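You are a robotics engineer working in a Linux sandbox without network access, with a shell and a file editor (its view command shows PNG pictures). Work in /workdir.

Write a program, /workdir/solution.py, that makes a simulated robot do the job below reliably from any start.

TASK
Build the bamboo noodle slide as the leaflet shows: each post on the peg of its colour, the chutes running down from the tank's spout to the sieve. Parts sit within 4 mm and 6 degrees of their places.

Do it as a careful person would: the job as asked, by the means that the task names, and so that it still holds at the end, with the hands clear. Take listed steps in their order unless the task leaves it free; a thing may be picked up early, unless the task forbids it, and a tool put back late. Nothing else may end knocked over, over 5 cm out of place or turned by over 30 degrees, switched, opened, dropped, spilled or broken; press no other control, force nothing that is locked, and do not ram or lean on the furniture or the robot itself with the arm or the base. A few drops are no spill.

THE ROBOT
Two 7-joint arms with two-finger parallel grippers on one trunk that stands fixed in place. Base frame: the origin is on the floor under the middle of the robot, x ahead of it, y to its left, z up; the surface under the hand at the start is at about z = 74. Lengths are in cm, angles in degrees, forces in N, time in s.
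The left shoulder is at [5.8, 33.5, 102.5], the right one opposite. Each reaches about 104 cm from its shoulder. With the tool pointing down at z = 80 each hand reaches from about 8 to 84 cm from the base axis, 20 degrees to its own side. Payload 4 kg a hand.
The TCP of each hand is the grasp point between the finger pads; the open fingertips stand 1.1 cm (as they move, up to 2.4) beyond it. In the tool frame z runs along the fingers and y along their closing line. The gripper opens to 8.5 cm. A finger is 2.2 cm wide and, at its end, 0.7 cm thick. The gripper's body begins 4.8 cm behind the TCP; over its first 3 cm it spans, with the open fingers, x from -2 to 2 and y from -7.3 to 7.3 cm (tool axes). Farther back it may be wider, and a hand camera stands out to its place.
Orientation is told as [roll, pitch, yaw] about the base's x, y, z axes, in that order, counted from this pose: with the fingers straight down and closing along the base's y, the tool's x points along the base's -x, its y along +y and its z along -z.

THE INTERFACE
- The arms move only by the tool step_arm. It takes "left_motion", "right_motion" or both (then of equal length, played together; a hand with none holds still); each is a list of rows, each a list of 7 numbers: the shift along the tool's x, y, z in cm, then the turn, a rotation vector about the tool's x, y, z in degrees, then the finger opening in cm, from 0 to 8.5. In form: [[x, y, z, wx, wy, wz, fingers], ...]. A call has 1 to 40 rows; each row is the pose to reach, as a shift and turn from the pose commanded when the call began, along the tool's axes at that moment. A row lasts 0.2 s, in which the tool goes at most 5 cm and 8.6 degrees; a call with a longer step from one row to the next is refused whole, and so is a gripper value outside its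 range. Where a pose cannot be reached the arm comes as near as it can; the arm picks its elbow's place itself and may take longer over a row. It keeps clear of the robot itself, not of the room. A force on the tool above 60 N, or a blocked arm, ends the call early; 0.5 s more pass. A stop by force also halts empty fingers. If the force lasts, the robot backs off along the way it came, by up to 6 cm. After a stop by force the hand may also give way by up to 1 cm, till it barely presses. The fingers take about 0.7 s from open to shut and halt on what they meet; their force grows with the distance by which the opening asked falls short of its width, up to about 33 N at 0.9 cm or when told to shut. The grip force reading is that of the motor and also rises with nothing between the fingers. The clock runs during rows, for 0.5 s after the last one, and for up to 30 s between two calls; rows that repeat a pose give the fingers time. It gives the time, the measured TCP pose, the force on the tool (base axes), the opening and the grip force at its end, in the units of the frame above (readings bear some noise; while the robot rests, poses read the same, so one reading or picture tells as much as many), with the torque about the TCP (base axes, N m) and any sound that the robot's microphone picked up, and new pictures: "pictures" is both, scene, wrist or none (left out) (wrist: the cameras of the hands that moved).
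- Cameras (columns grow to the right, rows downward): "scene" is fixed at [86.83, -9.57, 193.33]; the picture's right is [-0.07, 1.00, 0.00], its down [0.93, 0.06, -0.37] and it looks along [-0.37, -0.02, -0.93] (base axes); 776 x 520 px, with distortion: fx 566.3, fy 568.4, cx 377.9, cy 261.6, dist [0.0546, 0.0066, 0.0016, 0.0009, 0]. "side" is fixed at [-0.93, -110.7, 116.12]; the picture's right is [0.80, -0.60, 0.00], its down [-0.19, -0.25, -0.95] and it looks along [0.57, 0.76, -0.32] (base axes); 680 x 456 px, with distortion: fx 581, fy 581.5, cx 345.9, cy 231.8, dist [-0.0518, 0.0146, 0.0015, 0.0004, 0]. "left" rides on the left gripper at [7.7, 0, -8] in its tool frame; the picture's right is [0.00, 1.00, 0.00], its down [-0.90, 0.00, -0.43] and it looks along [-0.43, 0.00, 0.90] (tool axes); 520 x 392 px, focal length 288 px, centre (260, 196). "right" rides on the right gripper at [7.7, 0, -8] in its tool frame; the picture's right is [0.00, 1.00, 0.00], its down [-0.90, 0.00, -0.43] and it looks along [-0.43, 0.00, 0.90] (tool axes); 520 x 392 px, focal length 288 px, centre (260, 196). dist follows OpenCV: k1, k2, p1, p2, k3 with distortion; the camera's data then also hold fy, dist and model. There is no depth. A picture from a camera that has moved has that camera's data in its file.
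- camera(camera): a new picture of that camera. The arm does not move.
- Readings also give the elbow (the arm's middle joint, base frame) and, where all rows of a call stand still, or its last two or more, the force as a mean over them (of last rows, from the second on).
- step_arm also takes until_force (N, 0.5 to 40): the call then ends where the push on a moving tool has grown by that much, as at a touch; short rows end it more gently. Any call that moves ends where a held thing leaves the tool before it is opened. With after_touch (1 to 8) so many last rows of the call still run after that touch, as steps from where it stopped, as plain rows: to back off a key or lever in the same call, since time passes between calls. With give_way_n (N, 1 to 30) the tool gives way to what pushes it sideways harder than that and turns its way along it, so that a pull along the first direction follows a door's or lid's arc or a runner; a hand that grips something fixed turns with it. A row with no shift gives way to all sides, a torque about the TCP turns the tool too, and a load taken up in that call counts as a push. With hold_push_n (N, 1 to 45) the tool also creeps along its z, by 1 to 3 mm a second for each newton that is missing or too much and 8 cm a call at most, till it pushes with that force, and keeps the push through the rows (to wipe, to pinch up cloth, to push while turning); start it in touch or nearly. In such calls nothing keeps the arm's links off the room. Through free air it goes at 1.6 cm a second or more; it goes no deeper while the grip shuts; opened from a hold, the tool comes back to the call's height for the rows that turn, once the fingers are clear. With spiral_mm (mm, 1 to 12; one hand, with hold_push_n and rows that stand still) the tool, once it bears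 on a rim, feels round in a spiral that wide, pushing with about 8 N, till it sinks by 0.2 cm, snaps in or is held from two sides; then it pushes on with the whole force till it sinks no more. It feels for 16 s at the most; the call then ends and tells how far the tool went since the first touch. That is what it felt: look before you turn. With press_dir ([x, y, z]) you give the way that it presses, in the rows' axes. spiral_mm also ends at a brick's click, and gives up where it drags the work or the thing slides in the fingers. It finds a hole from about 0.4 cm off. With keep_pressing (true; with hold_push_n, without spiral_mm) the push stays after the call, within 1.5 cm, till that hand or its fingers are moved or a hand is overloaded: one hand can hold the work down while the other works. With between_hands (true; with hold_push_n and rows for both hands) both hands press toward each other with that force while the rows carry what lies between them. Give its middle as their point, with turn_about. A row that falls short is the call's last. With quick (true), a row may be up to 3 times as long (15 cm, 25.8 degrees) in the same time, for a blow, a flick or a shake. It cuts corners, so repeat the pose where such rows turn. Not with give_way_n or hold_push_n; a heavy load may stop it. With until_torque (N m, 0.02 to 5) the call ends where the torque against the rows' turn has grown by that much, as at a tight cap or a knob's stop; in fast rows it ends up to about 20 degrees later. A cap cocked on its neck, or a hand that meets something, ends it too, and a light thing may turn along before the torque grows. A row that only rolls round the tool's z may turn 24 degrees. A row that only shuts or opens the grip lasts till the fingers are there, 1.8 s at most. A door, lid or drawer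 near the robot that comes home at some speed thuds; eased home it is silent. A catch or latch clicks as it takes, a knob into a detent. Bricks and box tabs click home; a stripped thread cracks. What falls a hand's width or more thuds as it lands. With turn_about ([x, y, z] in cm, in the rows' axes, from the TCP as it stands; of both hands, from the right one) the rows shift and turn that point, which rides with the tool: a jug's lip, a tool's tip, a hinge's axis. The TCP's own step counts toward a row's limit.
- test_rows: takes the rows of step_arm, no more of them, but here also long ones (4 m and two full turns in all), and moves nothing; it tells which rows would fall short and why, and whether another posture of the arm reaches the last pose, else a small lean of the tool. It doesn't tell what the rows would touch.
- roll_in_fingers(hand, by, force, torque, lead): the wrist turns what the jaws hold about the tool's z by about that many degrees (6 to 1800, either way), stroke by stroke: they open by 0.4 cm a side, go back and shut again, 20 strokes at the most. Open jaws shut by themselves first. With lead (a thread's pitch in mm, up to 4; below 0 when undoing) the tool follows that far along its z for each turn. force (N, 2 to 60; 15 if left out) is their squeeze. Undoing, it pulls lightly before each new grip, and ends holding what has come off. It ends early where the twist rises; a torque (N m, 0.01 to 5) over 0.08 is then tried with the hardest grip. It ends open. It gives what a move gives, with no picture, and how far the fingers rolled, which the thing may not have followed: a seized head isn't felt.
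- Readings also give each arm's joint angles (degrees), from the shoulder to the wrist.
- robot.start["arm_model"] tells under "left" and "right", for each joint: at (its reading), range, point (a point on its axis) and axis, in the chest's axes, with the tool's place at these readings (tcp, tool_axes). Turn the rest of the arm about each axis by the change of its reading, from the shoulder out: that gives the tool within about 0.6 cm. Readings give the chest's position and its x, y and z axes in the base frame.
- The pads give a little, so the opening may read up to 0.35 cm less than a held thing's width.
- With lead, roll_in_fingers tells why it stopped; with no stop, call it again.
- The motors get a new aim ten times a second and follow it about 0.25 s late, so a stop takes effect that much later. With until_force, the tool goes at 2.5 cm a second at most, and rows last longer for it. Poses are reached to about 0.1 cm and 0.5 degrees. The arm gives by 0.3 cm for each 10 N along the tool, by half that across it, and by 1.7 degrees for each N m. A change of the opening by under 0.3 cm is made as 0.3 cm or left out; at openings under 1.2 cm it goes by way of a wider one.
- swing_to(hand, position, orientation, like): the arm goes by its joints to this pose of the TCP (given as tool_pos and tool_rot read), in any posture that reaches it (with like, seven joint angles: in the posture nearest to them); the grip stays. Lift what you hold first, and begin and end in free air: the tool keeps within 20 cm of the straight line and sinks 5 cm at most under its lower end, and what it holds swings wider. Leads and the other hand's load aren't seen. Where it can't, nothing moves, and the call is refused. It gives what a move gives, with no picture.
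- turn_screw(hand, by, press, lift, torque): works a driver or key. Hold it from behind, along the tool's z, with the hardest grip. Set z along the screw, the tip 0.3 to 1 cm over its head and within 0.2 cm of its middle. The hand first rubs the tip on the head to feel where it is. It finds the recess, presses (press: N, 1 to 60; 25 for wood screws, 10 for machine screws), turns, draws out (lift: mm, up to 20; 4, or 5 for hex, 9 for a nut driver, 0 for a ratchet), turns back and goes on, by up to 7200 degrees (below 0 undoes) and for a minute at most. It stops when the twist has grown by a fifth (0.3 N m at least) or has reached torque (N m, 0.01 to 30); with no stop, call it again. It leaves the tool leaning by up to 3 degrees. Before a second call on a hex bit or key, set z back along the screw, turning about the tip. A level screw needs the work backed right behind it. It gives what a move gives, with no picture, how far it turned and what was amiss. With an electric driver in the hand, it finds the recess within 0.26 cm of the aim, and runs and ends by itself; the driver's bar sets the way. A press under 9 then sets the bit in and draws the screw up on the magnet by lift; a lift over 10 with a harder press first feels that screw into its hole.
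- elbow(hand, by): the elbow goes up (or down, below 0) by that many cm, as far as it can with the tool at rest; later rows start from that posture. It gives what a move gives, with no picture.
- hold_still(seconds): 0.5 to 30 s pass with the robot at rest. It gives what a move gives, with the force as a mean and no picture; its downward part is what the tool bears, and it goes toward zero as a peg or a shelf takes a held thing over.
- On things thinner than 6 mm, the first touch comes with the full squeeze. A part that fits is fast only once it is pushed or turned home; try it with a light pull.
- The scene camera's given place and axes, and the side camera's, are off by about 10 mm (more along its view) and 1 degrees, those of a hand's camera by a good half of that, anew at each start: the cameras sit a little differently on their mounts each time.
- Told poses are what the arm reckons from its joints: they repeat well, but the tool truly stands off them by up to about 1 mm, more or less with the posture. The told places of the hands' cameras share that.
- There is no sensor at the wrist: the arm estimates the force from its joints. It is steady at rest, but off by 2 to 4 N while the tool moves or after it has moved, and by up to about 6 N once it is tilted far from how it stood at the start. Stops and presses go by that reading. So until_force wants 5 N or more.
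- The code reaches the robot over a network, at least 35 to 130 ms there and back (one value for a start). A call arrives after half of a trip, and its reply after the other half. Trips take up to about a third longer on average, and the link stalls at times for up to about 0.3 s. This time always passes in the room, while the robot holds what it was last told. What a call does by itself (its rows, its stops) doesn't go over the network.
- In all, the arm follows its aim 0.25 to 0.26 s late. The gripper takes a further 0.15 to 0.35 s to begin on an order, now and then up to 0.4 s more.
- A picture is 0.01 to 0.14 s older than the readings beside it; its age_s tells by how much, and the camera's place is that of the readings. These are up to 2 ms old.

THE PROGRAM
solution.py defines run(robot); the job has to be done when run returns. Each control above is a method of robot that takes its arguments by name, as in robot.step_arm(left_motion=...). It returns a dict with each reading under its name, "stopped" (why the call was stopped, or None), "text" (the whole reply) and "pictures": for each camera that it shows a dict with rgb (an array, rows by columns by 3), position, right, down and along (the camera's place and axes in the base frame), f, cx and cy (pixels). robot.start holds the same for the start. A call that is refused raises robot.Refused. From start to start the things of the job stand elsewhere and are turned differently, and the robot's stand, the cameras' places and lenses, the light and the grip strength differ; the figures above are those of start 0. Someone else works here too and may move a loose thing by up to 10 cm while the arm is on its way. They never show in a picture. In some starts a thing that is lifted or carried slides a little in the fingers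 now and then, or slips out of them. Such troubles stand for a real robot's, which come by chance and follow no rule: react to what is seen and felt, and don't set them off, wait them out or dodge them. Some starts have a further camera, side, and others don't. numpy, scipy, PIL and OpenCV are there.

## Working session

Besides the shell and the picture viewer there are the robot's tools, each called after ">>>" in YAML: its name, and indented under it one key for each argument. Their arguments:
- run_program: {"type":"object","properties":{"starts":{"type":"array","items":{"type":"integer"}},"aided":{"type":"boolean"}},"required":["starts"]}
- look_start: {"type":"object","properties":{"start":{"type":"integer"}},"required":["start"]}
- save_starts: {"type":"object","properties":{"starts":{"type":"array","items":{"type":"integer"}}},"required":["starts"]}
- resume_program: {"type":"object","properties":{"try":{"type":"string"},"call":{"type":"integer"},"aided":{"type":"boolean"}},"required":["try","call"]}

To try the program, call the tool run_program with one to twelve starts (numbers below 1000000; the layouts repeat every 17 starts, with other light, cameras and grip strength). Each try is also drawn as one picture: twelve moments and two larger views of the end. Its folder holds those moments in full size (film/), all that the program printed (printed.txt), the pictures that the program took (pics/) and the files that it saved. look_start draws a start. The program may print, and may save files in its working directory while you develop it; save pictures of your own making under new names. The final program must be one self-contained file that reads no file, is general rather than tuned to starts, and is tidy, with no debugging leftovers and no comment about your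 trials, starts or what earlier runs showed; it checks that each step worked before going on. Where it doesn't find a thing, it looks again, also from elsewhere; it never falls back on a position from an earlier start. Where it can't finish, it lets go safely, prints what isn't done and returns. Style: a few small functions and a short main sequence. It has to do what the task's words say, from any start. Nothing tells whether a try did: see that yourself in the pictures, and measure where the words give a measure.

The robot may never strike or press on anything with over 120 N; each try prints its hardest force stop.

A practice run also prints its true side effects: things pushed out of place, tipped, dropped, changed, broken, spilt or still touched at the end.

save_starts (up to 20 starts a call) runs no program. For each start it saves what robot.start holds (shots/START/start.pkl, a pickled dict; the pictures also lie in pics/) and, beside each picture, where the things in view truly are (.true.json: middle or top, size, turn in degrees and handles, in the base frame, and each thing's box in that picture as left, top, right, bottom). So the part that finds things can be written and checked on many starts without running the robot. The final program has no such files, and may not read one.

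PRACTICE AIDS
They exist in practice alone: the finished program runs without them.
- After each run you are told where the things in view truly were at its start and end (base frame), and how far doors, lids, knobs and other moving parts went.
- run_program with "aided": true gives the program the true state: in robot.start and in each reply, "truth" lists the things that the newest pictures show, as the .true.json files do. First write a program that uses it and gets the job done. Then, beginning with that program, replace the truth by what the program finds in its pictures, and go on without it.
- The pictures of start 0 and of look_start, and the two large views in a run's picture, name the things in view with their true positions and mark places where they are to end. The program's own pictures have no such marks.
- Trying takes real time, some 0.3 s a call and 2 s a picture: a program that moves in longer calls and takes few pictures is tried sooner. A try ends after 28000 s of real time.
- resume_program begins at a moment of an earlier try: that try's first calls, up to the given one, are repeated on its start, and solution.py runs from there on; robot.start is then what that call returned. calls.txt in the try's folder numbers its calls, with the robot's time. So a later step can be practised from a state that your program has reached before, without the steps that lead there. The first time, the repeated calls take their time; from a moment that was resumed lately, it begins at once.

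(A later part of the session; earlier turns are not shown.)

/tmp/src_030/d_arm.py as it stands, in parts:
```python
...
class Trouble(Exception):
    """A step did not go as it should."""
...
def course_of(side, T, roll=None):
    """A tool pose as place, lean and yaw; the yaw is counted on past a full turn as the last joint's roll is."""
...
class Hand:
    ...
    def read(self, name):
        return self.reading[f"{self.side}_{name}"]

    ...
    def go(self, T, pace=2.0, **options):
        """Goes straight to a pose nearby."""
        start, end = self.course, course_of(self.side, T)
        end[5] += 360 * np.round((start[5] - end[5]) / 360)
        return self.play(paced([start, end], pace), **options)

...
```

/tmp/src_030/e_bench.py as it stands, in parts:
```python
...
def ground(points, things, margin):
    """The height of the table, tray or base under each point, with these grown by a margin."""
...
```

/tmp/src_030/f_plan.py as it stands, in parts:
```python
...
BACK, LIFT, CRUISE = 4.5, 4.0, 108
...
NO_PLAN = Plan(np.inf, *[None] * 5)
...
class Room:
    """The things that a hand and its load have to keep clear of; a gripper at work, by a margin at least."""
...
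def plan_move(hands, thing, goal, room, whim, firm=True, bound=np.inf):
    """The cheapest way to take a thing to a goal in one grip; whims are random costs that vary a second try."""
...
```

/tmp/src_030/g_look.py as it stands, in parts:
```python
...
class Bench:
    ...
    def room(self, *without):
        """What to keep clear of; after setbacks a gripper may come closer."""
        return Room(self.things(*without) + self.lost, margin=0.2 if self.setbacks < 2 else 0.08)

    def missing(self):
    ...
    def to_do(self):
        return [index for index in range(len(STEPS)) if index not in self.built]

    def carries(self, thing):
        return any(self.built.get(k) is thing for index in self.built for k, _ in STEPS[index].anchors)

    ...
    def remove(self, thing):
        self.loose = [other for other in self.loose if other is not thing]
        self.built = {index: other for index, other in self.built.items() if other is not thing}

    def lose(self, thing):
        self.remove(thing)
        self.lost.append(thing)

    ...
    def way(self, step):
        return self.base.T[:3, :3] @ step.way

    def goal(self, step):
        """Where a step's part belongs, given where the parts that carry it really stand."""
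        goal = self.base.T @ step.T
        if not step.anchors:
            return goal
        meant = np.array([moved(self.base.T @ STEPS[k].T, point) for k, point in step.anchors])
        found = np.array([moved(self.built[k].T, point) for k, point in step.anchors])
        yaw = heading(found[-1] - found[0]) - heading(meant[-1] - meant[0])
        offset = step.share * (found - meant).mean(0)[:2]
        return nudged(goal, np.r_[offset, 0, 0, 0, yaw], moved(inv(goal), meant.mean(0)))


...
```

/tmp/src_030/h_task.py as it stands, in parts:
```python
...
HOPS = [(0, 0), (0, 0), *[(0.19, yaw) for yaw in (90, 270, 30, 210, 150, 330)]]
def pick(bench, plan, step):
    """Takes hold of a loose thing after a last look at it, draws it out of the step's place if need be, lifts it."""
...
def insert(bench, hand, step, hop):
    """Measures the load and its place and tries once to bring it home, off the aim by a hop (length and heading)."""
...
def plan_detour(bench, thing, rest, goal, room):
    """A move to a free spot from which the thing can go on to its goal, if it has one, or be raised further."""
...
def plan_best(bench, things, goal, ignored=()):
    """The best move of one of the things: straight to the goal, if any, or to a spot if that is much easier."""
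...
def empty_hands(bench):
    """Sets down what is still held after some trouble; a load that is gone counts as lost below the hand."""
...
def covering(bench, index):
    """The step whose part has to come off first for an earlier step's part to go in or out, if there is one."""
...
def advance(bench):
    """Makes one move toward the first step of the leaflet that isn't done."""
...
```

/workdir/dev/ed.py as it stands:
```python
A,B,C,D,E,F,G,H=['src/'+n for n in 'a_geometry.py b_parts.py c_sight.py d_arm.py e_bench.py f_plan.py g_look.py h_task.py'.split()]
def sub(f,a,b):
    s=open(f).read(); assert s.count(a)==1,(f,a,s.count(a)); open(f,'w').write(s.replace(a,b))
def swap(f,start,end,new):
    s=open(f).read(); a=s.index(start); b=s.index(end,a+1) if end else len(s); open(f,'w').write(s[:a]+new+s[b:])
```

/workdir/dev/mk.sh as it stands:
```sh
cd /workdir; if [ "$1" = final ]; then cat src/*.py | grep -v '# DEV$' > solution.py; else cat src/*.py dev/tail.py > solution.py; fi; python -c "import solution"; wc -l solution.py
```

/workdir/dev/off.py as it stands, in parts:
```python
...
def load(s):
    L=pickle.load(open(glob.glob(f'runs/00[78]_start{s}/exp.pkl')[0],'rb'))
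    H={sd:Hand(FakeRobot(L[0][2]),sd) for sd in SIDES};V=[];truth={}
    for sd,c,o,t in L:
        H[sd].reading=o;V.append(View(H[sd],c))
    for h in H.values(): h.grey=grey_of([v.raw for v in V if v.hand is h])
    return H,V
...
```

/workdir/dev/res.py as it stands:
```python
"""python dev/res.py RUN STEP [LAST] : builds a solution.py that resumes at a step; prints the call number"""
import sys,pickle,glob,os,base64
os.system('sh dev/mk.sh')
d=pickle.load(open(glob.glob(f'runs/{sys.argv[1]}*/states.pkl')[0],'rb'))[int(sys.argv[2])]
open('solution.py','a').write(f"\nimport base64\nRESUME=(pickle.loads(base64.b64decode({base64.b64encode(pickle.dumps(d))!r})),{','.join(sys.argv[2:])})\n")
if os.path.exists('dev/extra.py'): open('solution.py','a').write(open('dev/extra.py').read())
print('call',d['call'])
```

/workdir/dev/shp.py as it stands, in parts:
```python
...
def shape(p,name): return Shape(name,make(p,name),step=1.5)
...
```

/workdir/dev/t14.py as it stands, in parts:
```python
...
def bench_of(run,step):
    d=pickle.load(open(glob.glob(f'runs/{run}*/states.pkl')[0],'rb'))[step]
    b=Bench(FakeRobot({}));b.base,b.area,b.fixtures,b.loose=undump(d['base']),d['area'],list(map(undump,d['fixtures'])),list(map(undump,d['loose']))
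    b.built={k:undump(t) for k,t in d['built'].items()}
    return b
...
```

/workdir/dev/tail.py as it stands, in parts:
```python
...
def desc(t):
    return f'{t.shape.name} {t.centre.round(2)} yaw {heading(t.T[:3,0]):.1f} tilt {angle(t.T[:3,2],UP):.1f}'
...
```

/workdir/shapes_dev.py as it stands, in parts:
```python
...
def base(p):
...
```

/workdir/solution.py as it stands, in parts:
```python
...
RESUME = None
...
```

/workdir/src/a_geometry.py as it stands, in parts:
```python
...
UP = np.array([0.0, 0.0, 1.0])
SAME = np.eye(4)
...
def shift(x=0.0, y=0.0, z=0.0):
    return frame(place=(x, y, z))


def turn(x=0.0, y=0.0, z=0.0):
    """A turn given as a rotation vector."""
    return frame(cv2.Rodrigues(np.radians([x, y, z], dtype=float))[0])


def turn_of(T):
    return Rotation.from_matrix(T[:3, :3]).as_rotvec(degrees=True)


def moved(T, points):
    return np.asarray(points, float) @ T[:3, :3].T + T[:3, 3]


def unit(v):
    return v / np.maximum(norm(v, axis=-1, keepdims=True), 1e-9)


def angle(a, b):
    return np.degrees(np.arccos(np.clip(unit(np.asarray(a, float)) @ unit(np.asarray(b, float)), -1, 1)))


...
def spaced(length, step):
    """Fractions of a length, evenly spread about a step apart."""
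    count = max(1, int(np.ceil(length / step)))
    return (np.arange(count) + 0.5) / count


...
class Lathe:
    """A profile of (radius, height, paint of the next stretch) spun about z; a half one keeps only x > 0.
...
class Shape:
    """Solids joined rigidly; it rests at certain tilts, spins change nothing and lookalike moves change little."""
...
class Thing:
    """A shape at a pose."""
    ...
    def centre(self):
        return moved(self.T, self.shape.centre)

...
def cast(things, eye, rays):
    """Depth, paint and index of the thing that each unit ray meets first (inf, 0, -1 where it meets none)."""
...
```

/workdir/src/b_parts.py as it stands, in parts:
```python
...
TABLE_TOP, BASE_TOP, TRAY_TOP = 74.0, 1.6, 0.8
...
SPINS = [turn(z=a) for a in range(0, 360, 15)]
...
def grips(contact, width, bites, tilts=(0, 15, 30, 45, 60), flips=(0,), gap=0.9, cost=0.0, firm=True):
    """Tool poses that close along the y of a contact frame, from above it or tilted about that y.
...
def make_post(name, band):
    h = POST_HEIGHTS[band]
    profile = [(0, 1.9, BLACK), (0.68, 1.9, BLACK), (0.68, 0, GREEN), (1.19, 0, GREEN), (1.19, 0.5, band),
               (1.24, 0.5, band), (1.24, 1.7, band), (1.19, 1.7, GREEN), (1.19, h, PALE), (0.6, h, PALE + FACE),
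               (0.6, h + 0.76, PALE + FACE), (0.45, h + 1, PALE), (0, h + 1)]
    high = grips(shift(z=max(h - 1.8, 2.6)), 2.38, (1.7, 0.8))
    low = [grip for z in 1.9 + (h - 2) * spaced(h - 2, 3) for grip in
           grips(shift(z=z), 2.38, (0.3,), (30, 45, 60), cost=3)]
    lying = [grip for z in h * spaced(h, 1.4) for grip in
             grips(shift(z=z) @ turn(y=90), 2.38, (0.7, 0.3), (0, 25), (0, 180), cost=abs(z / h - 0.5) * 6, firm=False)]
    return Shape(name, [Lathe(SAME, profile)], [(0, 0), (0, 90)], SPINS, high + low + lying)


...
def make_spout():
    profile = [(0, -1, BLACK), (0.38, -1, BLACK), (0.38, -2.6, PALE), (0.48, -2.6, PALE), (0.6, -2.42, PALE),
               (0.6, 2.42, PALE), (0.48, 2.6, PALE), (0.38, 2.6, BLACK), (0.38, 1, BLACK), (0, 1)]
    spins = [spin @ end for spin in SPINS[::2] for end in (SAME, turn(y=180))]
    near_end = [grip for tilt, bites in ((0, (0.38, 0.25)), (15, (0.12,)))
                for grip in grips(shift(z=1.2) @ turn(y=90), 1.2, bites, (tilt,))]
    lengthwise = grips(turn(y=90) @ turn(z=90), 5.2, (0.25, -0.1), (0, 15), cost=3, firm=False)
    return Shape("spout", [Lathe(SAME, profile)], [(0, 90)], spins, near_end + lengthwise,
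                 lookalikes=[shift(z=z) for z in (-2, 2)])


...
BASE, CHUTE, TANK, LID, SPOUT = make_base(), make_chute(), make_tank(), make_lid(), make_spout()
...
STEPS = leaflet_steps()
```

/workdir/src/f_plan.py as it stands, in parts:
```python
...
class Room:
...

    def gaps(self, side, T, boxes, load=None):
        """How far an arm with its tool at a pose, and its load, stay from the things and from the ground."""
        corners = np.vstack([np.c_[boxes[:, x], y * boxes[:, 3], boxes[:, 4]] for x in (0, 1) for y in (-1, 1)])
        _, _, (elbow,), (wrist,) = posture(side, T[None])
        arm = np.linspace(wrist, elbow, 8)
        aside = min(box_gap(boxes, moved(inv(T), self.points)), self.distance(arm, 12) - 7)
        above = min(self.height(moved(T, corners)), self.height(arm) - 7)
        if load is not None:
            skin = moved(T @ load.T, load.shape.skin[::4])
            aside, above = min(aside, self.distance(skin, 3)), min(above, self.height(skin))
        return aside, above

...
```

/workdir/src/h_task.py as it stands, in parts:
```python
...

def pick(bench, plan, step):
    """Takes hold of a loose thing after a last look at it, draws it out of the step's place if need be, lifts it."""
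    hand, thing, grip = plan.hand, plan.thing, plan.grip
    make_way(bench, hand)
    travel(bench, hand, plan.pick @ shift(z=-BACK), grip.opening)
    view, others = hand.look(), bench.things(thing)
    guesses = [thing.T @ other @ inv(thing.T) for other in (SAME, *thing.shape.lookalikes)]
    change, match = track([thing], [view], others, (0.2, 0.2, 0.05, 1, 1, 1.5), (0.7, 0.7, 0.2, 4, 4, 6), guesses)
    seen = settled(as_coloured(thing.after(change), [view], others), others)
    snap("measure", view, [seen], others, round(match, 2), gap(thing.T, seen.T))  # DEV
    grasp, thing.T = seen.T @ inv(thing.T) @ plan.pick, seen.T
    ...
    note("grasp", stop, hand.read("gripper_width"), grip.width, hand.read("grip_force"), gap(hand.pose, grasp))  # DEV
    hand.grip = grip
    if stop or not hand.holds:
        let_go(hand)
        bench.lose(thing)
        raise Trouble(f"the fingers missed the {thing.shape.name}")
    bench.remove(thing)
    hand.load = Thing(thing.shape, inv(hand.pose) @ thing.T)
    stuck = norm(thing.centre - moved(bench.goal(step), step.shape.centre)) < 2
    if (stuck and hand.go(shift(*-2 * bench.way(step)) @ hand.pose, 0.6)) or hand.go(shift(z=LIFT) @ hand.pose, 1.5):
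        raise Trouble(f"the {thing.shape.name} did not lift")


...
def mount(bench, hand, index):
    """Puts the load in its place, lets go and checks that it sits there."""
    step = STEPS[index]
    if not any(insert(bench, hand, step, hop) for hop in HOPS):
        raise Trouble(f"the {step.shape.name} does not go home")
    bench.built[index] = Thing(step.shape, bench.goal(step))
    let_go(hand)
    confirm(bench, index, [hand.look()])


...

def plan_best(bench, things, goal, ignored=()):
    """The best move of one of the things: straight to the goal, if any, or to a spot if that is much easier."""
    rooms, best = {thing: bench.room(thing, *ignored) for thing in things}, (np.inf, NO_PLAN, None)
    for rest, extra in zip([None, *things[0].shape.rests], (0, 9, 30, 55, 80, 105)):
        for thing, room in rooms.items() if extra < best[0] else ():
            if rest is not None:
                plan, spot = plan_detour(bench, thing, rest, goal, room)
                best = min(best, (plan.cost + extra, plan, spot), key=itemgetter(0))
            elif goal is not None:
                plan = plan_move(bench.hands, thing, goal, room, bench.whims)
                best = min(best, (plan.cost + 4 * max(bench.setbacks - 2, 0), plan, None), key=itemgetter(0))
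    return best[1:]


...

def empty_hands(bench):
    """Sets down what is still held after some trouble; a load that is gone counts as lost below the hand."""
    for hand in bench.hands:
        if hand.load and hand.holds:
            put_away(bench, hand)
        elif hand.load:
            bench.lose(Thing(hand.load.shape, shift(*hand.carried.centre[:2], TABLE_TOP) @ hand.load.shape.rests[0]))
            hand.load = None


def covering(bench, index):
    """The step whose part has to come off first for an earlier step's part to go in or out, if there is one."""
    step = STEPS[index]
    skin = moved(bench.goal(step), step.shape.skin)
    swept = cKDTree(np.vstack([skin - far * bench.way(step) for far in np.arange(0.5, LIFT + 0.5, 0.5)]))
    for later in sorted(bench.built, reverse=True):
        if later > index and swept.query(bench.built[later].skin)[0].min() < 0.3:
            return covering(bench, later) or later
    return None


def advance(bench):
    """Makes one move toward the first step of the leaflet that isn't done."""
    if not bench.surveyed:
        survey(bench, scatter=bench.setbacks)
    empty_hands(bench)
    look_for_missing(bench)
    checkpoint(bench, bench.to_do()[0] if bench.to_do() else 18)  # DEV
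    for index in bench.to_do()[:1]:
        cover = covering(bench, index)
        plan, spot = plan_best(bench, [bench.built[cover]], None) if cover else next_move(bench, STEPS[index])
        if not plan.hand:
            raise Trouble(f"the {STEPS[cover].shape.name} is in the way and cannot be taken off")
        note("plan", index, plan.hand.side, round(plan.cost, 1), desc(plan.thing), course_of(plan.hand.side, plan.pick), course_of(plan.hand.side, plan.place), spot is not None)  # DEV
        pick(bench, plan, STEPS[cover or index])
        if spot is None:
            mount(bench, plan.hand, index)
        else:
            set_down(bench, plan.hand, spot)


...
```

View /workdir/v/a.png

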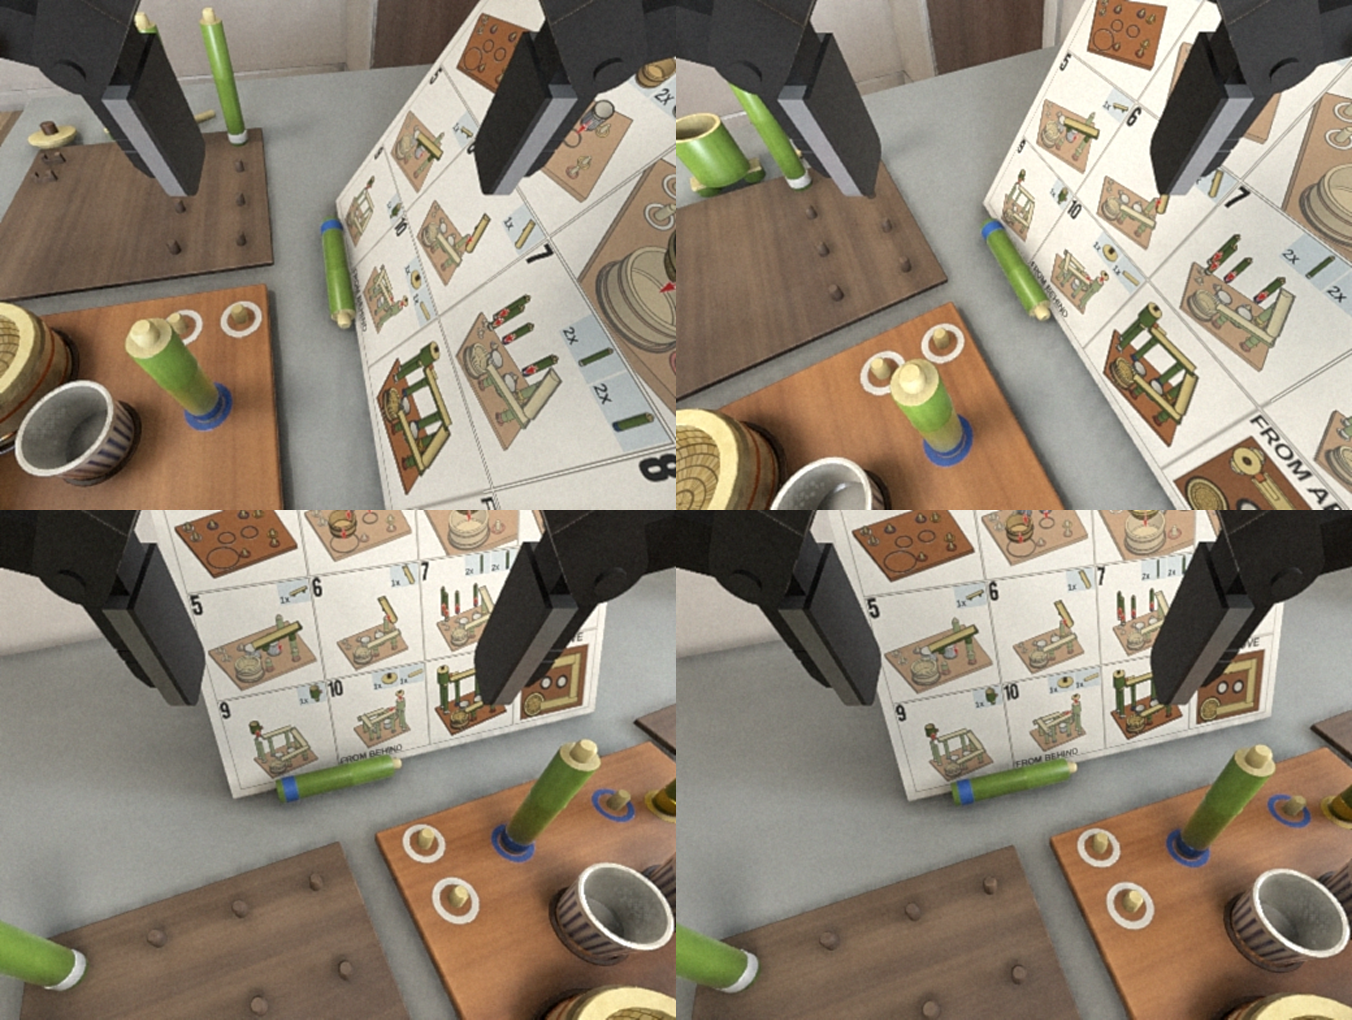

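```bash
cd /workdir && python - <<'E'
exec(open('dev/ed.py').read())
sub(B,'''    return Shape(name, [Lathe(SAME, profile)], [(0, 0), (0, 90)], SPINS, high + low + lying)
''','''    cornered = [grip for z in h * spaced(h, 2.8) for grip in
                grips(shift(z=z) @ turn(y=90), 2.3, (0.05, -0.2, -0.45), (0,), (0, 180), gap=0.4,
                      cost=9 + abs(z / h - 0.5) * 12, firm=False)]
    return Shape(name, [Lathe(SAME, profile)], [(0, 0), (0, 90)], SPINS, high + low + lying + cornered)
''')
sub(B,'''    lengthwise = grips(turn(y=90) @ turn(z=90), 5.2, (0.25, -0.1), (0, 15), cost=3, firm=False)
''','''    lengthwise = [grip for aside, cost in ((0, 3), (-0.85, 6), (0.85, 6)) for grip in
                  grips(shift(y=aside) @ turn(y=90) @ turn(z=90), 5.2, (0.25, -0.1), (0, 15), cost=cost, firm=False)]
''')
sub(G,'''        return Room(self.things(*without) + self.lost, margin=0.2 if self.setbacks < 2 else 0.08)
''','''        return Room(self.things(*without) + self.lost, margin=0.2 if self.setbacks < 2 else 0.08)
''')
sub(G,'''    def goal(self, step):
''','''    def exit_of(self, thing):
        """The direction in which a thing leaves where it is: up, unless it sticks in a place entered otherwise."""
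        ways = [self.way(step) for step in STEPS if step.shape is thing.shape
                and norm(thing.centre - moved(self.base.T @ step.T, step.shape.centre)) < 2]
        return -ways[0] if ways else UP

    def goal(self, step):
''')
sub(H,'''def pick(bench, plan, step):
    """Takes hold of a loose thing after a last look at it, draws it out of the step's place if need be, lifts it."""
''','''def pick(bench, plan):
    """Takes hold of a thing after a last look at it, draws it out of where it is and lifts it."""
''')
sub(H,'''    stuck = norm(thing.centre - moved(bench.goal(step), step.shape.centre)) < 2
    if (stuck and hand.go(shift(*-2 * bench.way(step)) @ hand.pose, 0.6)) or hand.go(shift(z=LIFT) @ hand.pose, 1.5):
''','''    stuck = bench.on_base(thing)
    if (stuck and hand.go(shift(*2 * bench.exit_of(thing)) @ hand.pose, 0.6)) or hand.go(shift(z=LIFT) @ hand.pose, 1.5):
''')
sub(G,'''    def carries(self, thing):
''','''    def on_base(self, thing):
        return ground(thing.centre[None], [self.base], 0)[0] > TABLE_TOP

    def carries(self, thing):
''')
sub(H,'''    step = STEPS[index]
    if not any(insert(bench, hand, step, hop) for hop in HOPS):
        raise Trouble(f"the {step.shape.name} does not go home")
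''','''    step, taken = STEPS[index], hand.load.T
    for hop in HOPS:
        if insert(bench, hand, step, hop):
            break
        slid = hand.load.T @ inv(taken)
        if hop is HOPS[-1] or norm(slid[:3, 3]) > 1 or norm(turn_of(slid)) > 12:
            raise Trouble(f"the {step.shape.name} does not go home in this grip")
''')
swap(H,'def plan_best(','def empty_hands(','''def plan_best(bench, things, goal):
    """The best move of one of the things: straight to the goal, if any, or to a spot if that is much easier."""
    rooms, best = {thing: bench.room(thing) for thing in things}, (np.inf, NO_PLAN, None)
    rooms = {thing: room for thing, room in rooms.items() if not room.covers(thing, bench.exit_of(thing))}
    for rest, extra in zip([None, *things[0].shape.rests], (0, 9, 30, 55, 80, 105)):
        for thing, room in rooms.items() if extra < best[0] else ():
            if rest is not None:
                plan, spot = plan_detour(bench, thing, rest, goal, room)
                best = min(best, (plan.cost + extra, plan, spot), key=itemgetter(0))
            elif goal is not None:
                plan = plan_move(bench.hands, thing, goal, room, bench.whims)
                best = min(best, (plan.cost + 4 * max(bench.setbacks - 2, 0), plan, None), key=itemgetter(0))
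    return best[1:]


def takeable(bench, thing, room):
    """Whether a hand could lift a thing out of a room; a part that is only imagined in its place needs a firm grip."""
    return (not room.covers(thing, bench.exit_of(thing))
            and plan_move(bench.hands, thing, thing.T, room, np.zeros, thing not in bench.things()).hand is not None)


def first_to_go(bench, thing, stuck=()):
    """The thing itself if it can be taken, else the first that has to make way for it; None if that is no help."""
    others = [other for other in (*bench.built.values(), *bench.loose) if other not in (thing, *stuck)]
    if takeable(bench, thing, bench.room(thing)):
        return thing
    if not takeable(bench, thing, bench.room(thing, *others)):
        return None
    for other in sorted(others, key=lambda other: (not bench.carries(other), -norm(other.centre - thing.centre))):
        rest = [each for each in others if each is not other]
        others = rest if takeable(bench, thing, bench.room(thing, *rest)) else others
    return first_to_go(bench, max(others, key=lambda other: other.centre[2]), (*stuck, thing))


def walled_in(bench, part):
    """The loose things that no hand could take any more once a part is built."""
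    room, around = Room(bench.things(*bench.loose) + [part]), cKDTree(np.vstack([part.skin, bench.base.skin]))
    return [thing for thing in bench.loose
            if around.query(thing.skin)[0].min() < 10 and not takeable(bench, thing, room)]


def next_move(bench, step):
    """What to move next for a step, a part or what is in its way, and the spot for it if not its place."""
    part, strays = Thing(step.shape, bench.goal(step)), list(filter(bench.on_base, bench.loose))
    things = [thing for thing in bench.loose if thing.shape is step.shape]
    if not things:
        raise Trouble(f"no {step.shape.name} is to be seen")
    plan, spot = plan_best(bench, [thing for thing in things if thing in strays] or things, part.T)
    for thing in dict.fromkeys([*strays, *(walled_in(bench, part) if plan.hand else things), part]):
        first = None if thing is plan.thing else first_to_go(bench, thing)
        if first and first is not part and (aside := plan_best(bench, [first], None))[0].hand:
            return aside
    if not plan.hand:
        plan, spot = plan_best(bench, things, part.T)
    if plan.hand:
        return plan, spot
    for thing in things:
        bench.lose(thing)
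    raise Trouble(f"the {step.shape.name} cannot be reached")


''')
swap(H,'def covering(','def advance(','')
sub(H,'''        cover = covering(bench, index)
        plan, spot = plan_best(bench, [bench.built[cover]], None) if cover else next_move(bench, STEPS[index])
        if not plan.hand:
            raise Trouble(f"the {STEPS[cover].shape.name} is in the way and cannot be taken off")
''','''        plan, spot = next_move(bench, STEPS[index])
''')
sub(H,"pick(bench, plan, STEPS[cover or index])","pick(bench, plan)")
sub(F,'''    def gaps(self, side, T, boxes, load=None):
''','''    def covers(self, thing, way):
        """Whether a part lies across a thing's way out."""
        eye, parts = thing.centre + 300 * way, [other for other in self.things if other.shape.grips]
        return np.sum(cast(parts, eye, unit(thing.skin - eye))[0] < norm(thing.skin - eye, axis=1) - 1.2) > 8

    def gaps(self, side, T, boxes, load=None):
''')
E
sh dev/mk.sh
cat > dev/t45.py <<'E'
"""offline: simulate the whole chain of moves from a state until all is built"""
exec(open('dev/t14.py').read().split("if __name__")[0])
def whole(b,until=18,limit=30,verbose=True):
    out=[]
    while b.to_do() and b.to_do()[0]<until and len(out)<limit:
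        t0=time.time();idx=b.to_do()[0]
        try: plan,spot=next_move(b,STEPS[idx])
        except Trouble as e:
            out.append(f'FAIL{idx}({time.time()-t0:.0f}s)');b.loose+=b.lost;b.lost=[];b.setbacks+=2
            if b.setbacks>2: return False,out
            continue
        b.setbacks=0
        if verbose: print(idx,f'{time.time()-t0:.1f}s',plan.hand.side,round(plan.cost,1),desc(plan.thing),course_of(plan.hand.side,plan.pick),course_of(plan.hand.side,plan.place),plan.grip.width,round(plan.grip.opening,2),spot is not None,flush=True)
        b.remove(plan.thing);nm=plan.thing.shape.name[:3]
        if spot is None: b.built[idx]=Thing(STEPS[idx].shape,b.goal(STEPS[idx]));out.append(f'{idx}')
        else: b.loose.append(Thing(plan.thing.shape,plan.place@inv(plan.pick)@plan.thing.T));out.append(f'{nm}{plan.hand.side[0]}{plan.cost:.0f}/{angle(plan.pick[:3,2],-UP):.0f}>{angle(plan.place[:3,2],-UP):.0f}({time.time()-t0:.0f}s)')
    return len(out)<limit,out
def posed(shape,rest,centre,yaw):
    T=turn(z=yaw)@shape.rests[rest];return Thing(shape,shift(*(centre-moved(T,shape.centre)))@T)
if __name__=='__main__':
    k=sys.argv[1]
    if k=='a':
        b=bench_of('030_start47',11);sh=STEPS[11].shape;b.loose=[t for t in b.loose if t.shape is not sh]
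        b.loose.append(posed(sh,1,np.array([72.29,2.3,75.21]),87.4));print(whole(b,12))
    if k=='b': print(whole(bench_of('030_start54',14)))
    if k=='c':
        b=bench_of('030_start54',8);c=[t for t in bench_of('030_start54',14).loose if t.shape is CHUTE]
        b.remove(min((t for t in b.loose if t.shape is CHUTE),key=lambda t:t.centre[0]));b.loose+=c;print(whole(b,10))
    if k=='d': print(whole(bench_of(sys.argv[2],0)))
E
export OMP_NUM_THREADS=1 OPENBLAS_NUM_THREADS=1; (python dev/t45.py a; python dev/t45.py c) > /tmp/o1 2>&1 & (python dev/t45.py d 030_start45; python dev/t45.py b) > /tmp/o2 2>&1; wait; cat /tmp/o1 /tmp/o2
```

```text
2011 solution.py
11 42.0s right 21.1 blue post    [72.3  2.3 75.2] yaw 87 tilt 90 [ 70.94   4.18  77.7   -1.36 -29.97 267.4 ] [ 73.06 -47.99  82.12  77.94 -45.   240.  ] 2.3 3.1 True
11 0.2s right 0.4 blue post    [ 74.5 -45.5  80.3] yaw 90 tilt 0 [ 74.37 -45.63  84.49  10.61 -10.61  45.  ] [ 60.2  -19.81  86.09 -15.     0.01 269.95] 2.38 4.18 False
(True, ['blur21/30>90(42s)', '11'])
8 3.4s right 2.3 yellow post  [ 55.5 -34.   80. ] yaw -90 tilt 0 [ 55.51 -34.04  83.22  -0.    -0.   180.1 ] [ 42.   -51.5   82.42   0.    -0.    45.  ] 2.38 4.18 True
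6 4.0s right 13.7 chute        [ 52.7 -29.4  77.5] yaw 80 tilt 79 [ 54.49 -39.16  79.26   6.26  36.47 170.26] [ 68.9  -74.8   80.14  -0.   -42.   180.  ] 0.4 2.2 True
6 0.1s right 0.0 yellow post  [ 42.  -51.5  79.2] yaw 135 tilt 0 [ 42.   -51.5   81.52   0.     0.   135.  ] [ 55.56 -33.99  82.32  -0.    -0.   270.1 ] 2.38 4.18 False
8 0.3s right 0.4 chute        [ 70.  -65.5  76.5] yaw 90 tilt 0 [ 70.   -63.71  78.82 -15.     0.   270.  ] [ 40.   -25.31  84.42 -15.    -0.01 270.05] 4.16 5.76 False
9 0.2s right 2.9 chute        [ 59.5 -54.4  77.3] yaw -91 tilt 0 [ 59.57 -52.8   79.65   0.     0.   268.83] [ 51.63 -34.    88.25  -0.    -0.   180.22] 4.16 4.96 False
(True, ['yelr2/0>0(3s)', 'chur14/37>42(4s)', '6', '8', '9'])
0 0.4s right 0.0 tub          [ 37.7 -49.9  76.9] yaw 180 tilt 0 [ 37.68 -54.51  78.95   4.7   -0.02 179.74] [ 44.1  -14.83  79.75  -0.     4.7  270.03] 0.93 2.73 False
1 0.4s right 0.0 cup          [39.8 -1.5 77.1] yaw 180 tilt 0 [ 39.82  -1.51  79.21   0.     0.   179.92] [ 47.67 -20.24  80.01  -0.    -0.   285.03] 5.56 7.36 False
2 0.2s right 0.4 cup          [44.9  9.6 77.1] yaw -180 tilt 0 [ 44.73   9.65  79.18  -3.85 -14.5  345.12] [ 46.67 -27.83  79.98 -15.    -0.01 270.03] 5.56 7.36 False
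3 1.1s right 4.6 sieve        [ 38.3 -69.1  76.3] yaw 179 tilt 14 [ 39.28 -74.04  78.66  14.2    0.5   13.48] [ 43.74 -14.83  82.46   0.     0.    90.03] 1.05 2.45 False
4 2.5s right 2.4 red post     [48.  -3.  77.3] yaw 178 tilt 0 [ 48.21  -2.92  78.09  -7.15  13.19 208.46] [ 38.15 -33.14  78.89  -0.01  15.   180.03] 2.38 4.18 False
5 3.5s left 3.8 red post     [73.5  2.2 76.5] yaw -180 tilt 0 [ 73.48   2.39  77.29 -14.49  -3.89 285.02] [ 38.01 -21.96  78.89 -14.49   3.87 255.03] 2.38 4.18 False
6 0.2s right 0.0 yellow post  [51.   4.2 79.2] yaw -180 tilt 0 [ 51.04   4.21  81.52  -0.    -0.   240.02] [ 53.47 -34.56  82.32  -0.    -0.   270.03] 2.38 4.18 False
7 0.2s right 0.7 yellow post  [ 29.7 -19.8  78.4] yaw -180 tilt 0 [ 29.9  -19.71  80.69  -7.51  12.98 210.05] [ 42.61 -34.69  82.29  10.6   10.61 135.03] 2.38 4.18 False
8 0.4s right 3.2 chute        [ 46.5 -53.8  77.3] yaw 92 tilt 0 [ 46.48 -51.97  79.62 -14.99  -0.44 271.67] [ 37.96 -25.85  84.42 -15.    -0.01 270.03] 4.16 4.96 False
9 0.2s right 3.0 chute        [ 60.1 -53.4  77.3] yaw -88 tilt 0 [ 60.09 -51.82  79.65  -0.    -0.   271.63] [ 49.57 -34.56  88.25  -0.     0.   180.03] 4.16 4.96 False
10 0.3s right 0.0 blue post    [51.  10.4 81.1] yaw 180 tilt 0 [ 51.02  10.42  85.32  -0.     0.   224.98] [ 55.28 -19.03  86.12  -0.    -0.   270.03] 2.38 4.18 False
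11 0.2s right 0.4 blue post    [57.8 10.4 81.1] yaw -180 tilt 0 [ 57.89  10.24  85.29  14.49   3.89 105.02] [ 55.28 -29.85  86.09 -15.    -0.01 270.03] 2.38 4.18 False
12 0.2s right 0.4 white post   [51.  16.6 82.8] yaw -180 tilt 0 [ 50.85  16.68  88.69  -3.88 -14.49 345.  ] [ 57.87 -11.64  89.49 -15.    -0.01 270.03] 2.38 4.18 False
13 0.1s left 0.1 white post   [57.8 16.6 82.8] yaw -180 tilt 0 [ 57.85  16.65  88.72  -0.    -0.   180.03] [ 52.67 -11.83  89.52   0.    -0.    15.03] 2.38 4.18 False
14 0.1s right 0.0 chute        [ 53.4 -53.6  77.3] yaw 92 tilt 0 [ 53.42 -55.15  79.65  -0.     0.    91.79] [ 55.28 -22.93  92.05  -0.    -0.   270.03] 4.16 5.76 False
15 0.4s left 0.6 tank         [57.  28.1 78. ] yaw -80 tilt 0 [ 56.76  29.08  80.92 -18.08  -8.56 115.34] [ 55.21 -11.61  97.52 -19.32  -5.19 105.03] 5.78 7.58 False
16 0.5s right 2.1 lid          [29.6  5.9 75.9] yaw -180 tilt 18 [ 29.28   5.89  78.85  -0.2   -3.03 180.07] [ 54.79 -11.55 102.17  -7.49 -12.99 330.03] 1.78 3.58 False
17 0.2s left 2.2 spout        [64.8 17.1 74.7] yaw 170 tilt 93 [ 66.12  17.01  76.7    0.44   2.58 177.68] [ 54.24 -18.62  95.81   0.02 -30.    90.03] 1.2 2.1 False
(True, ['0', '1', '2', '3', '4', '5', '6', '7', '8', '9', '10', '11', '12', '13', '14', '15', '16', '17'])
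14 4.0s right 0.9 chute        [ 50.1 -34.   85.9] yaw 180 tilt 0 [ 51.74 -34.    88.25  -0.    -0.   179.99] [ 51.6  -53.5   79.65   0.     0.   180.  ] 4.16 5.76 True
9 20.1s right 6.1 cup          [ 48.9 -27.5  77.9] yaw -90 tilt 0 [ 48.94 -30.28  80.93   7.     0.   180.04] [ 46.06 -61.55  80.13  -4.95  -4.95  45.  ] 0.35 1.55 True
2 9.7s right 5.5 chute        [ 52.7 -29.4  77.5] yaw 80 tilt 79 [ 50.18 -34.56  78.97  -0.    -0.   170.26] [ 42.5  -71.86  77.38   0.    -0.    90.  ] 2.46 4.26 True
2 0.7s right 1.4 cup          [ 48.  -63.5  77.1] yaw 135 tilt 0 [ 48.   -63.5   80.11   0.     0.   135.  ] [ 48.88 -27.51  80.91  -0.    -0.   210.04] 5.56 7.36 False
9 0.1s right 0.0 chute        [ 50.  -53.5  77.3] yaw 180 tilt 0 [ 51.6  -53.5   79.65   0.     0.   180.  ] [ 51.73 -34.01  88.25  -0.    -0.   179.99] 4.16 5.76 False
14 10.2s right 8.3 chute        [ 48.  -73.5  75.9] yaw -0 tilt 79 [ 42.5  -71.86  77.38   0.     0.    90.  ] [ 39.27 -70.45  77.38   0.    -0.    45.  ] 2.46 4.26 True
14 3.8s right 5.2 chute        [ 42.  -75.5  75.9] yaw -45 tilt 79 [ 32.92 -71.43  77.53  31.11 -31.11  45.  ] [ 38.7  -74.56  80.26 -35.     0.    90.  ] 0.4 2.2 True
14 0.1s right 0.0 chute        [ 48.  -75.5  76.5] yaw 0 tilt 0 [ 49.6  -75.5   78.85   0.     0.   180.  ] [ 57.46 -25.71  92.05  -0.    -0.    89.96] 4.16 5.76 False
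15 0.4s right 0.6 tank         [40.5 29.2 78. ] yaw 58 tilt 0 [ 40.16  28.31  80.92  17.7    9.32 117.76] [ 57.26 -11.19  97.52  -9.98 -17.33 330.08] 5.78 7.58 False
16 0.4s right 1.2 lid          [35.2  6.7 76.1] yaw -180 tilt 0 [ 35.2    6.75  78.69   0.    -0.   180.01] [ 57.46 -11.3  101.89  -0.    -0.    75.04] 1.78 3.58 False
17 0.1s right 0.0 spout        [44.2 14.5 75.4] yaw 123 tilt 90 [ 45.22  15.15  77.44   0.03   0.02 212.79] [ 57.46 -18.1   96.09  -0.    -0.    90.08] 1.2 3.0 False
(True, ['chur1/0>0(4s)', 'cupr6/7>7(20s)', 'chur5/0>0(10s)', '2', '9', 'chur8/0>0(10s)', 'chur5/44>35(4s)', '14', '15', '16', '17'])
```

```bash
cd /workdir && cat > dev/t46.py <<'E'
exec(open('dev/t45.py').read().split("\nif __name__")[0])
ftg=first_to_go
def first_to_go(b,t,stuck=()):
    r=ftg(b,t,stuck)
    if r is not t: print('   ftg',b.to_do()[0],desc(t),'->',r and desc(r))
    return r
for s in sys.argv[1:]:
    t0=time.time();ok,out=whole(bench_of(s,0),verbose=False);print(s,ok,f'{time.time()-t0:.0f}s',*out,flush=True)
E
export OMP_NUM_THREADS=1 OPENBLAS_NUM_THREADS=1; python dev/t46.py 030_start{45..53} > /tmp/o1 2>&1 & python dev/t46.py 030_start{54..56} 029_start{40..44} > /tmp/o2 2>&1; wait; cat /tmp/o1 /tmp/o2
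```

```text
030_start45 True 11s 0 1 2 3 4 5 6 7 8 9 10 11 12 13 14 15 16 17
030_start46 True 11s 0 1 2 3 4 5 6 7 8 9 10 11 12 13 14 15 16 17
030_start47 True 9s 0 1 2 3 4 5 6 7 8 9 10 11 12 13 14 15 16 17
030_start48 True 12s 0 1 2 3 4 5 6 7 8 9 10 11 12 13 14 15 16 17
030_start49 True 11s 0 1 2 3 4 5 6 7 8 9 10 11 12 13 14 15 16 17
030_start50 True 14s 0 1 2 3 4 5 6 7 8 9 10 11 12 13 14 15 16 17
030_start51 True 14s 0 1 2 3 4 5 6 7 8 9 10 11 12 13 14 15 16 17
030_start52 True 10s 0 1 2 3 4 5 6 7 8 9 10 11 12 13 14 15 16 17
030_start53 True 31s 0 1 2 3 4 5 6 7 8 9 10 11 12 13 chur9/0>0(9s) chur5/44>35(4s) 14 15 16 spol8/15>15(3s) 17
030_start54 True 16s 0 1 2 3 4 5 6 7 8 9 10 11 12 13 14 15 16 17
030_start55 True 12s 0 1 2 3 4 5 6 7 8 9 10 11 12 13 14 15 16 17
030_start56 True 12s 0 1 2 3 4 5 6 7 8 9 10 11 12 13 14 15 16 17
   ftg 5 red post     [33.  22.5 75.2] yaw -95 tilt 90 -> tank         [39.4 22.  78.5] yaw -4 tilt 9
029_start40 True 42s 0 1 2 3 4 tanr1/14>20(16s) redl11/25>65(18s) 5 6 7 8 9 10 11 12 13 14 15 16 17
029_start41 True 11s 0 1 2 3 4 5 6 7 8 9 10 11 12 13 14 15 16 17
029_start42 True 16s 0 1 2 3 4 5 6 7 8 9 10 11 12 13 14 15 16 17
029_start43 True 28s 0 1 2 3 4 5 6 7 8 9 10 11 12 13 14 15 16 spol7/15>15(4s) 17
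029_start44 True 9s 0 1 2 3 4 5 6 7 8 9 10 11 12 13 14 15 16 17
```

```bash
cd /workdir && ls dev/extra.py 2>/dev/null; python dev/res.py 030_start47 11 11 && cat >> solution.py <<'E'
RESUME[0]['call']=187;RESUME[0]['hands'][0]=(*RESUME[0]['hands'][0][:2],1.18)
E
sed -n '186,188p' runs/030_start47/calls.txt | cut -c1-200
```

```text
2011 solution.py
call 180
186 427.8 s step_arm
187 430.9 s step_arm
188 436.8 s step_arm
```

>>> resume_program:
  try: "030_start47"
  call: 187

```text
start 47: the program ran to its end; ended at 1036 s after 103 calls; force stops 0; side effects: none; picture: runs/031_start47/film.png
truly, at the start (base frame, cm): noodle slide base middle [52.0, -14.0, 75.7], turned -90.0 degrees; red-banded bamboo post middle [46.5, 7.8, 77.3], turned 83.0 degrees; red-banded bamboo post middle [82.4, 20.6, 76.5], turned 164.0 degrees; yellow-banded bamboo post middle [56.0, 14.2, 79.2], turned -90.0 degrees; yellow-banded bamboo post middle [47.8, 24.1, 79.2], turned -128.0 degrees; blue-banded bamboo post middle [56.0, 20.4, 81.1], turned -90.0 degrees; blue-banded bamboo post middle [62.8, 20.4, 81.1], turned -90.0 degrees; white-banded bamboo post middle [56.0, 26.6, 82.8], turned -90.0 degrees; white-banded bamboo post middle [62.8, 26.6, 82.8], turned -90.0 degrees; bamboo chute middle [52.9, -44.9, 77.2], turned 93.0 degrees; bamboo chute middle [60.5, -53.4, 77.2], turned -87.0 degrees; bamboo chute middle [66.5, -44.1, 77.2], turned -87.0 degrees; bamboo water tank middle [48.3, 33.2, 78.0], turned 93.0 degrees; cane spout middle [56.8, 33.7, 74.6], turned 31.0 degrees; tank lid middle [37.5, 32.0, 75.7], turned -5.0 degrees; striped dipping cup middle [48.2, 16.7, 77.1], turned -90.0 degrees
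truly, at the end (base frame, cm): noodle slide base middle [52.0, -14.0, 75.7], turned -90.0 degrees; red-banded bamboo post middle [42.9, -23.1, 78.1], turned 74.0 degrees; red-banded bamboo post middle [42.9, -12.1, 78.1], turned 75.0 degrees; yellow-banded bamboo post middle [58.4, -24.5, 80.0], turned -90.0 degrees; yellow-banded bamboo post middle [47.4, -24.5, 80.0], turned 156.0 degrees; blue-banded bamboo post middle [73.2, 2.2, 75.2], turned 175.0 degrees; blue-banded bamboo post middle [60.2, -9.0, 81.9], turned -105.0 degrees; white-banded bamboo post middle [56.0, 26.6, 82.8], turned -90.0 degrees; white-banded bamboo post middle [62.8, 26.6, 82.8], turned -90.0 degrees; bamboo chute middle [52.9, -44.9, 77.2], turned 93.0 degrees; bamboo chute middle [43.0, -17.6, 82.0], turned 90.0 degrees; bamboo chute middle [52.9, -24.5, 85.8], turned -180.0 degrees; bamboo water tank middle [48.3, 33.2, 78.0], turned 93.0 degrees; cane spout middle [56.8, 33.7, 74.6], turned 31.0 degrees; tank lid middle [37.5, 32.0, 75.7], turned -5.0 degrees; striped dipping cup middle [51.6, -17.9, 77.9], turned -60.0 degrees
Trying again: things have moved.
Trying again: the fingers missed the blue post.
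Trying again: the fingers missed the blue post.
Trying again: the fingers missed the blue post.
Trying again: the blue post cannot be reached.
Trying again: the blue post cannot be reached.
Trying again: the blue post cannot be reached.
Trying again: the blue post cannot be reached.
Trying again: the blue post cannot be reached.
Trying again: the blue post cannot be reached.
Trying again: the blue post cannot be reached.
Trying again: the blue post cannot be reached.
Trying again: the blue post cannot be reached.
Stopped: the blue post could not be put in its place.
Not in place: blue post, white post, white post, chute, tank, lid, spout.
```

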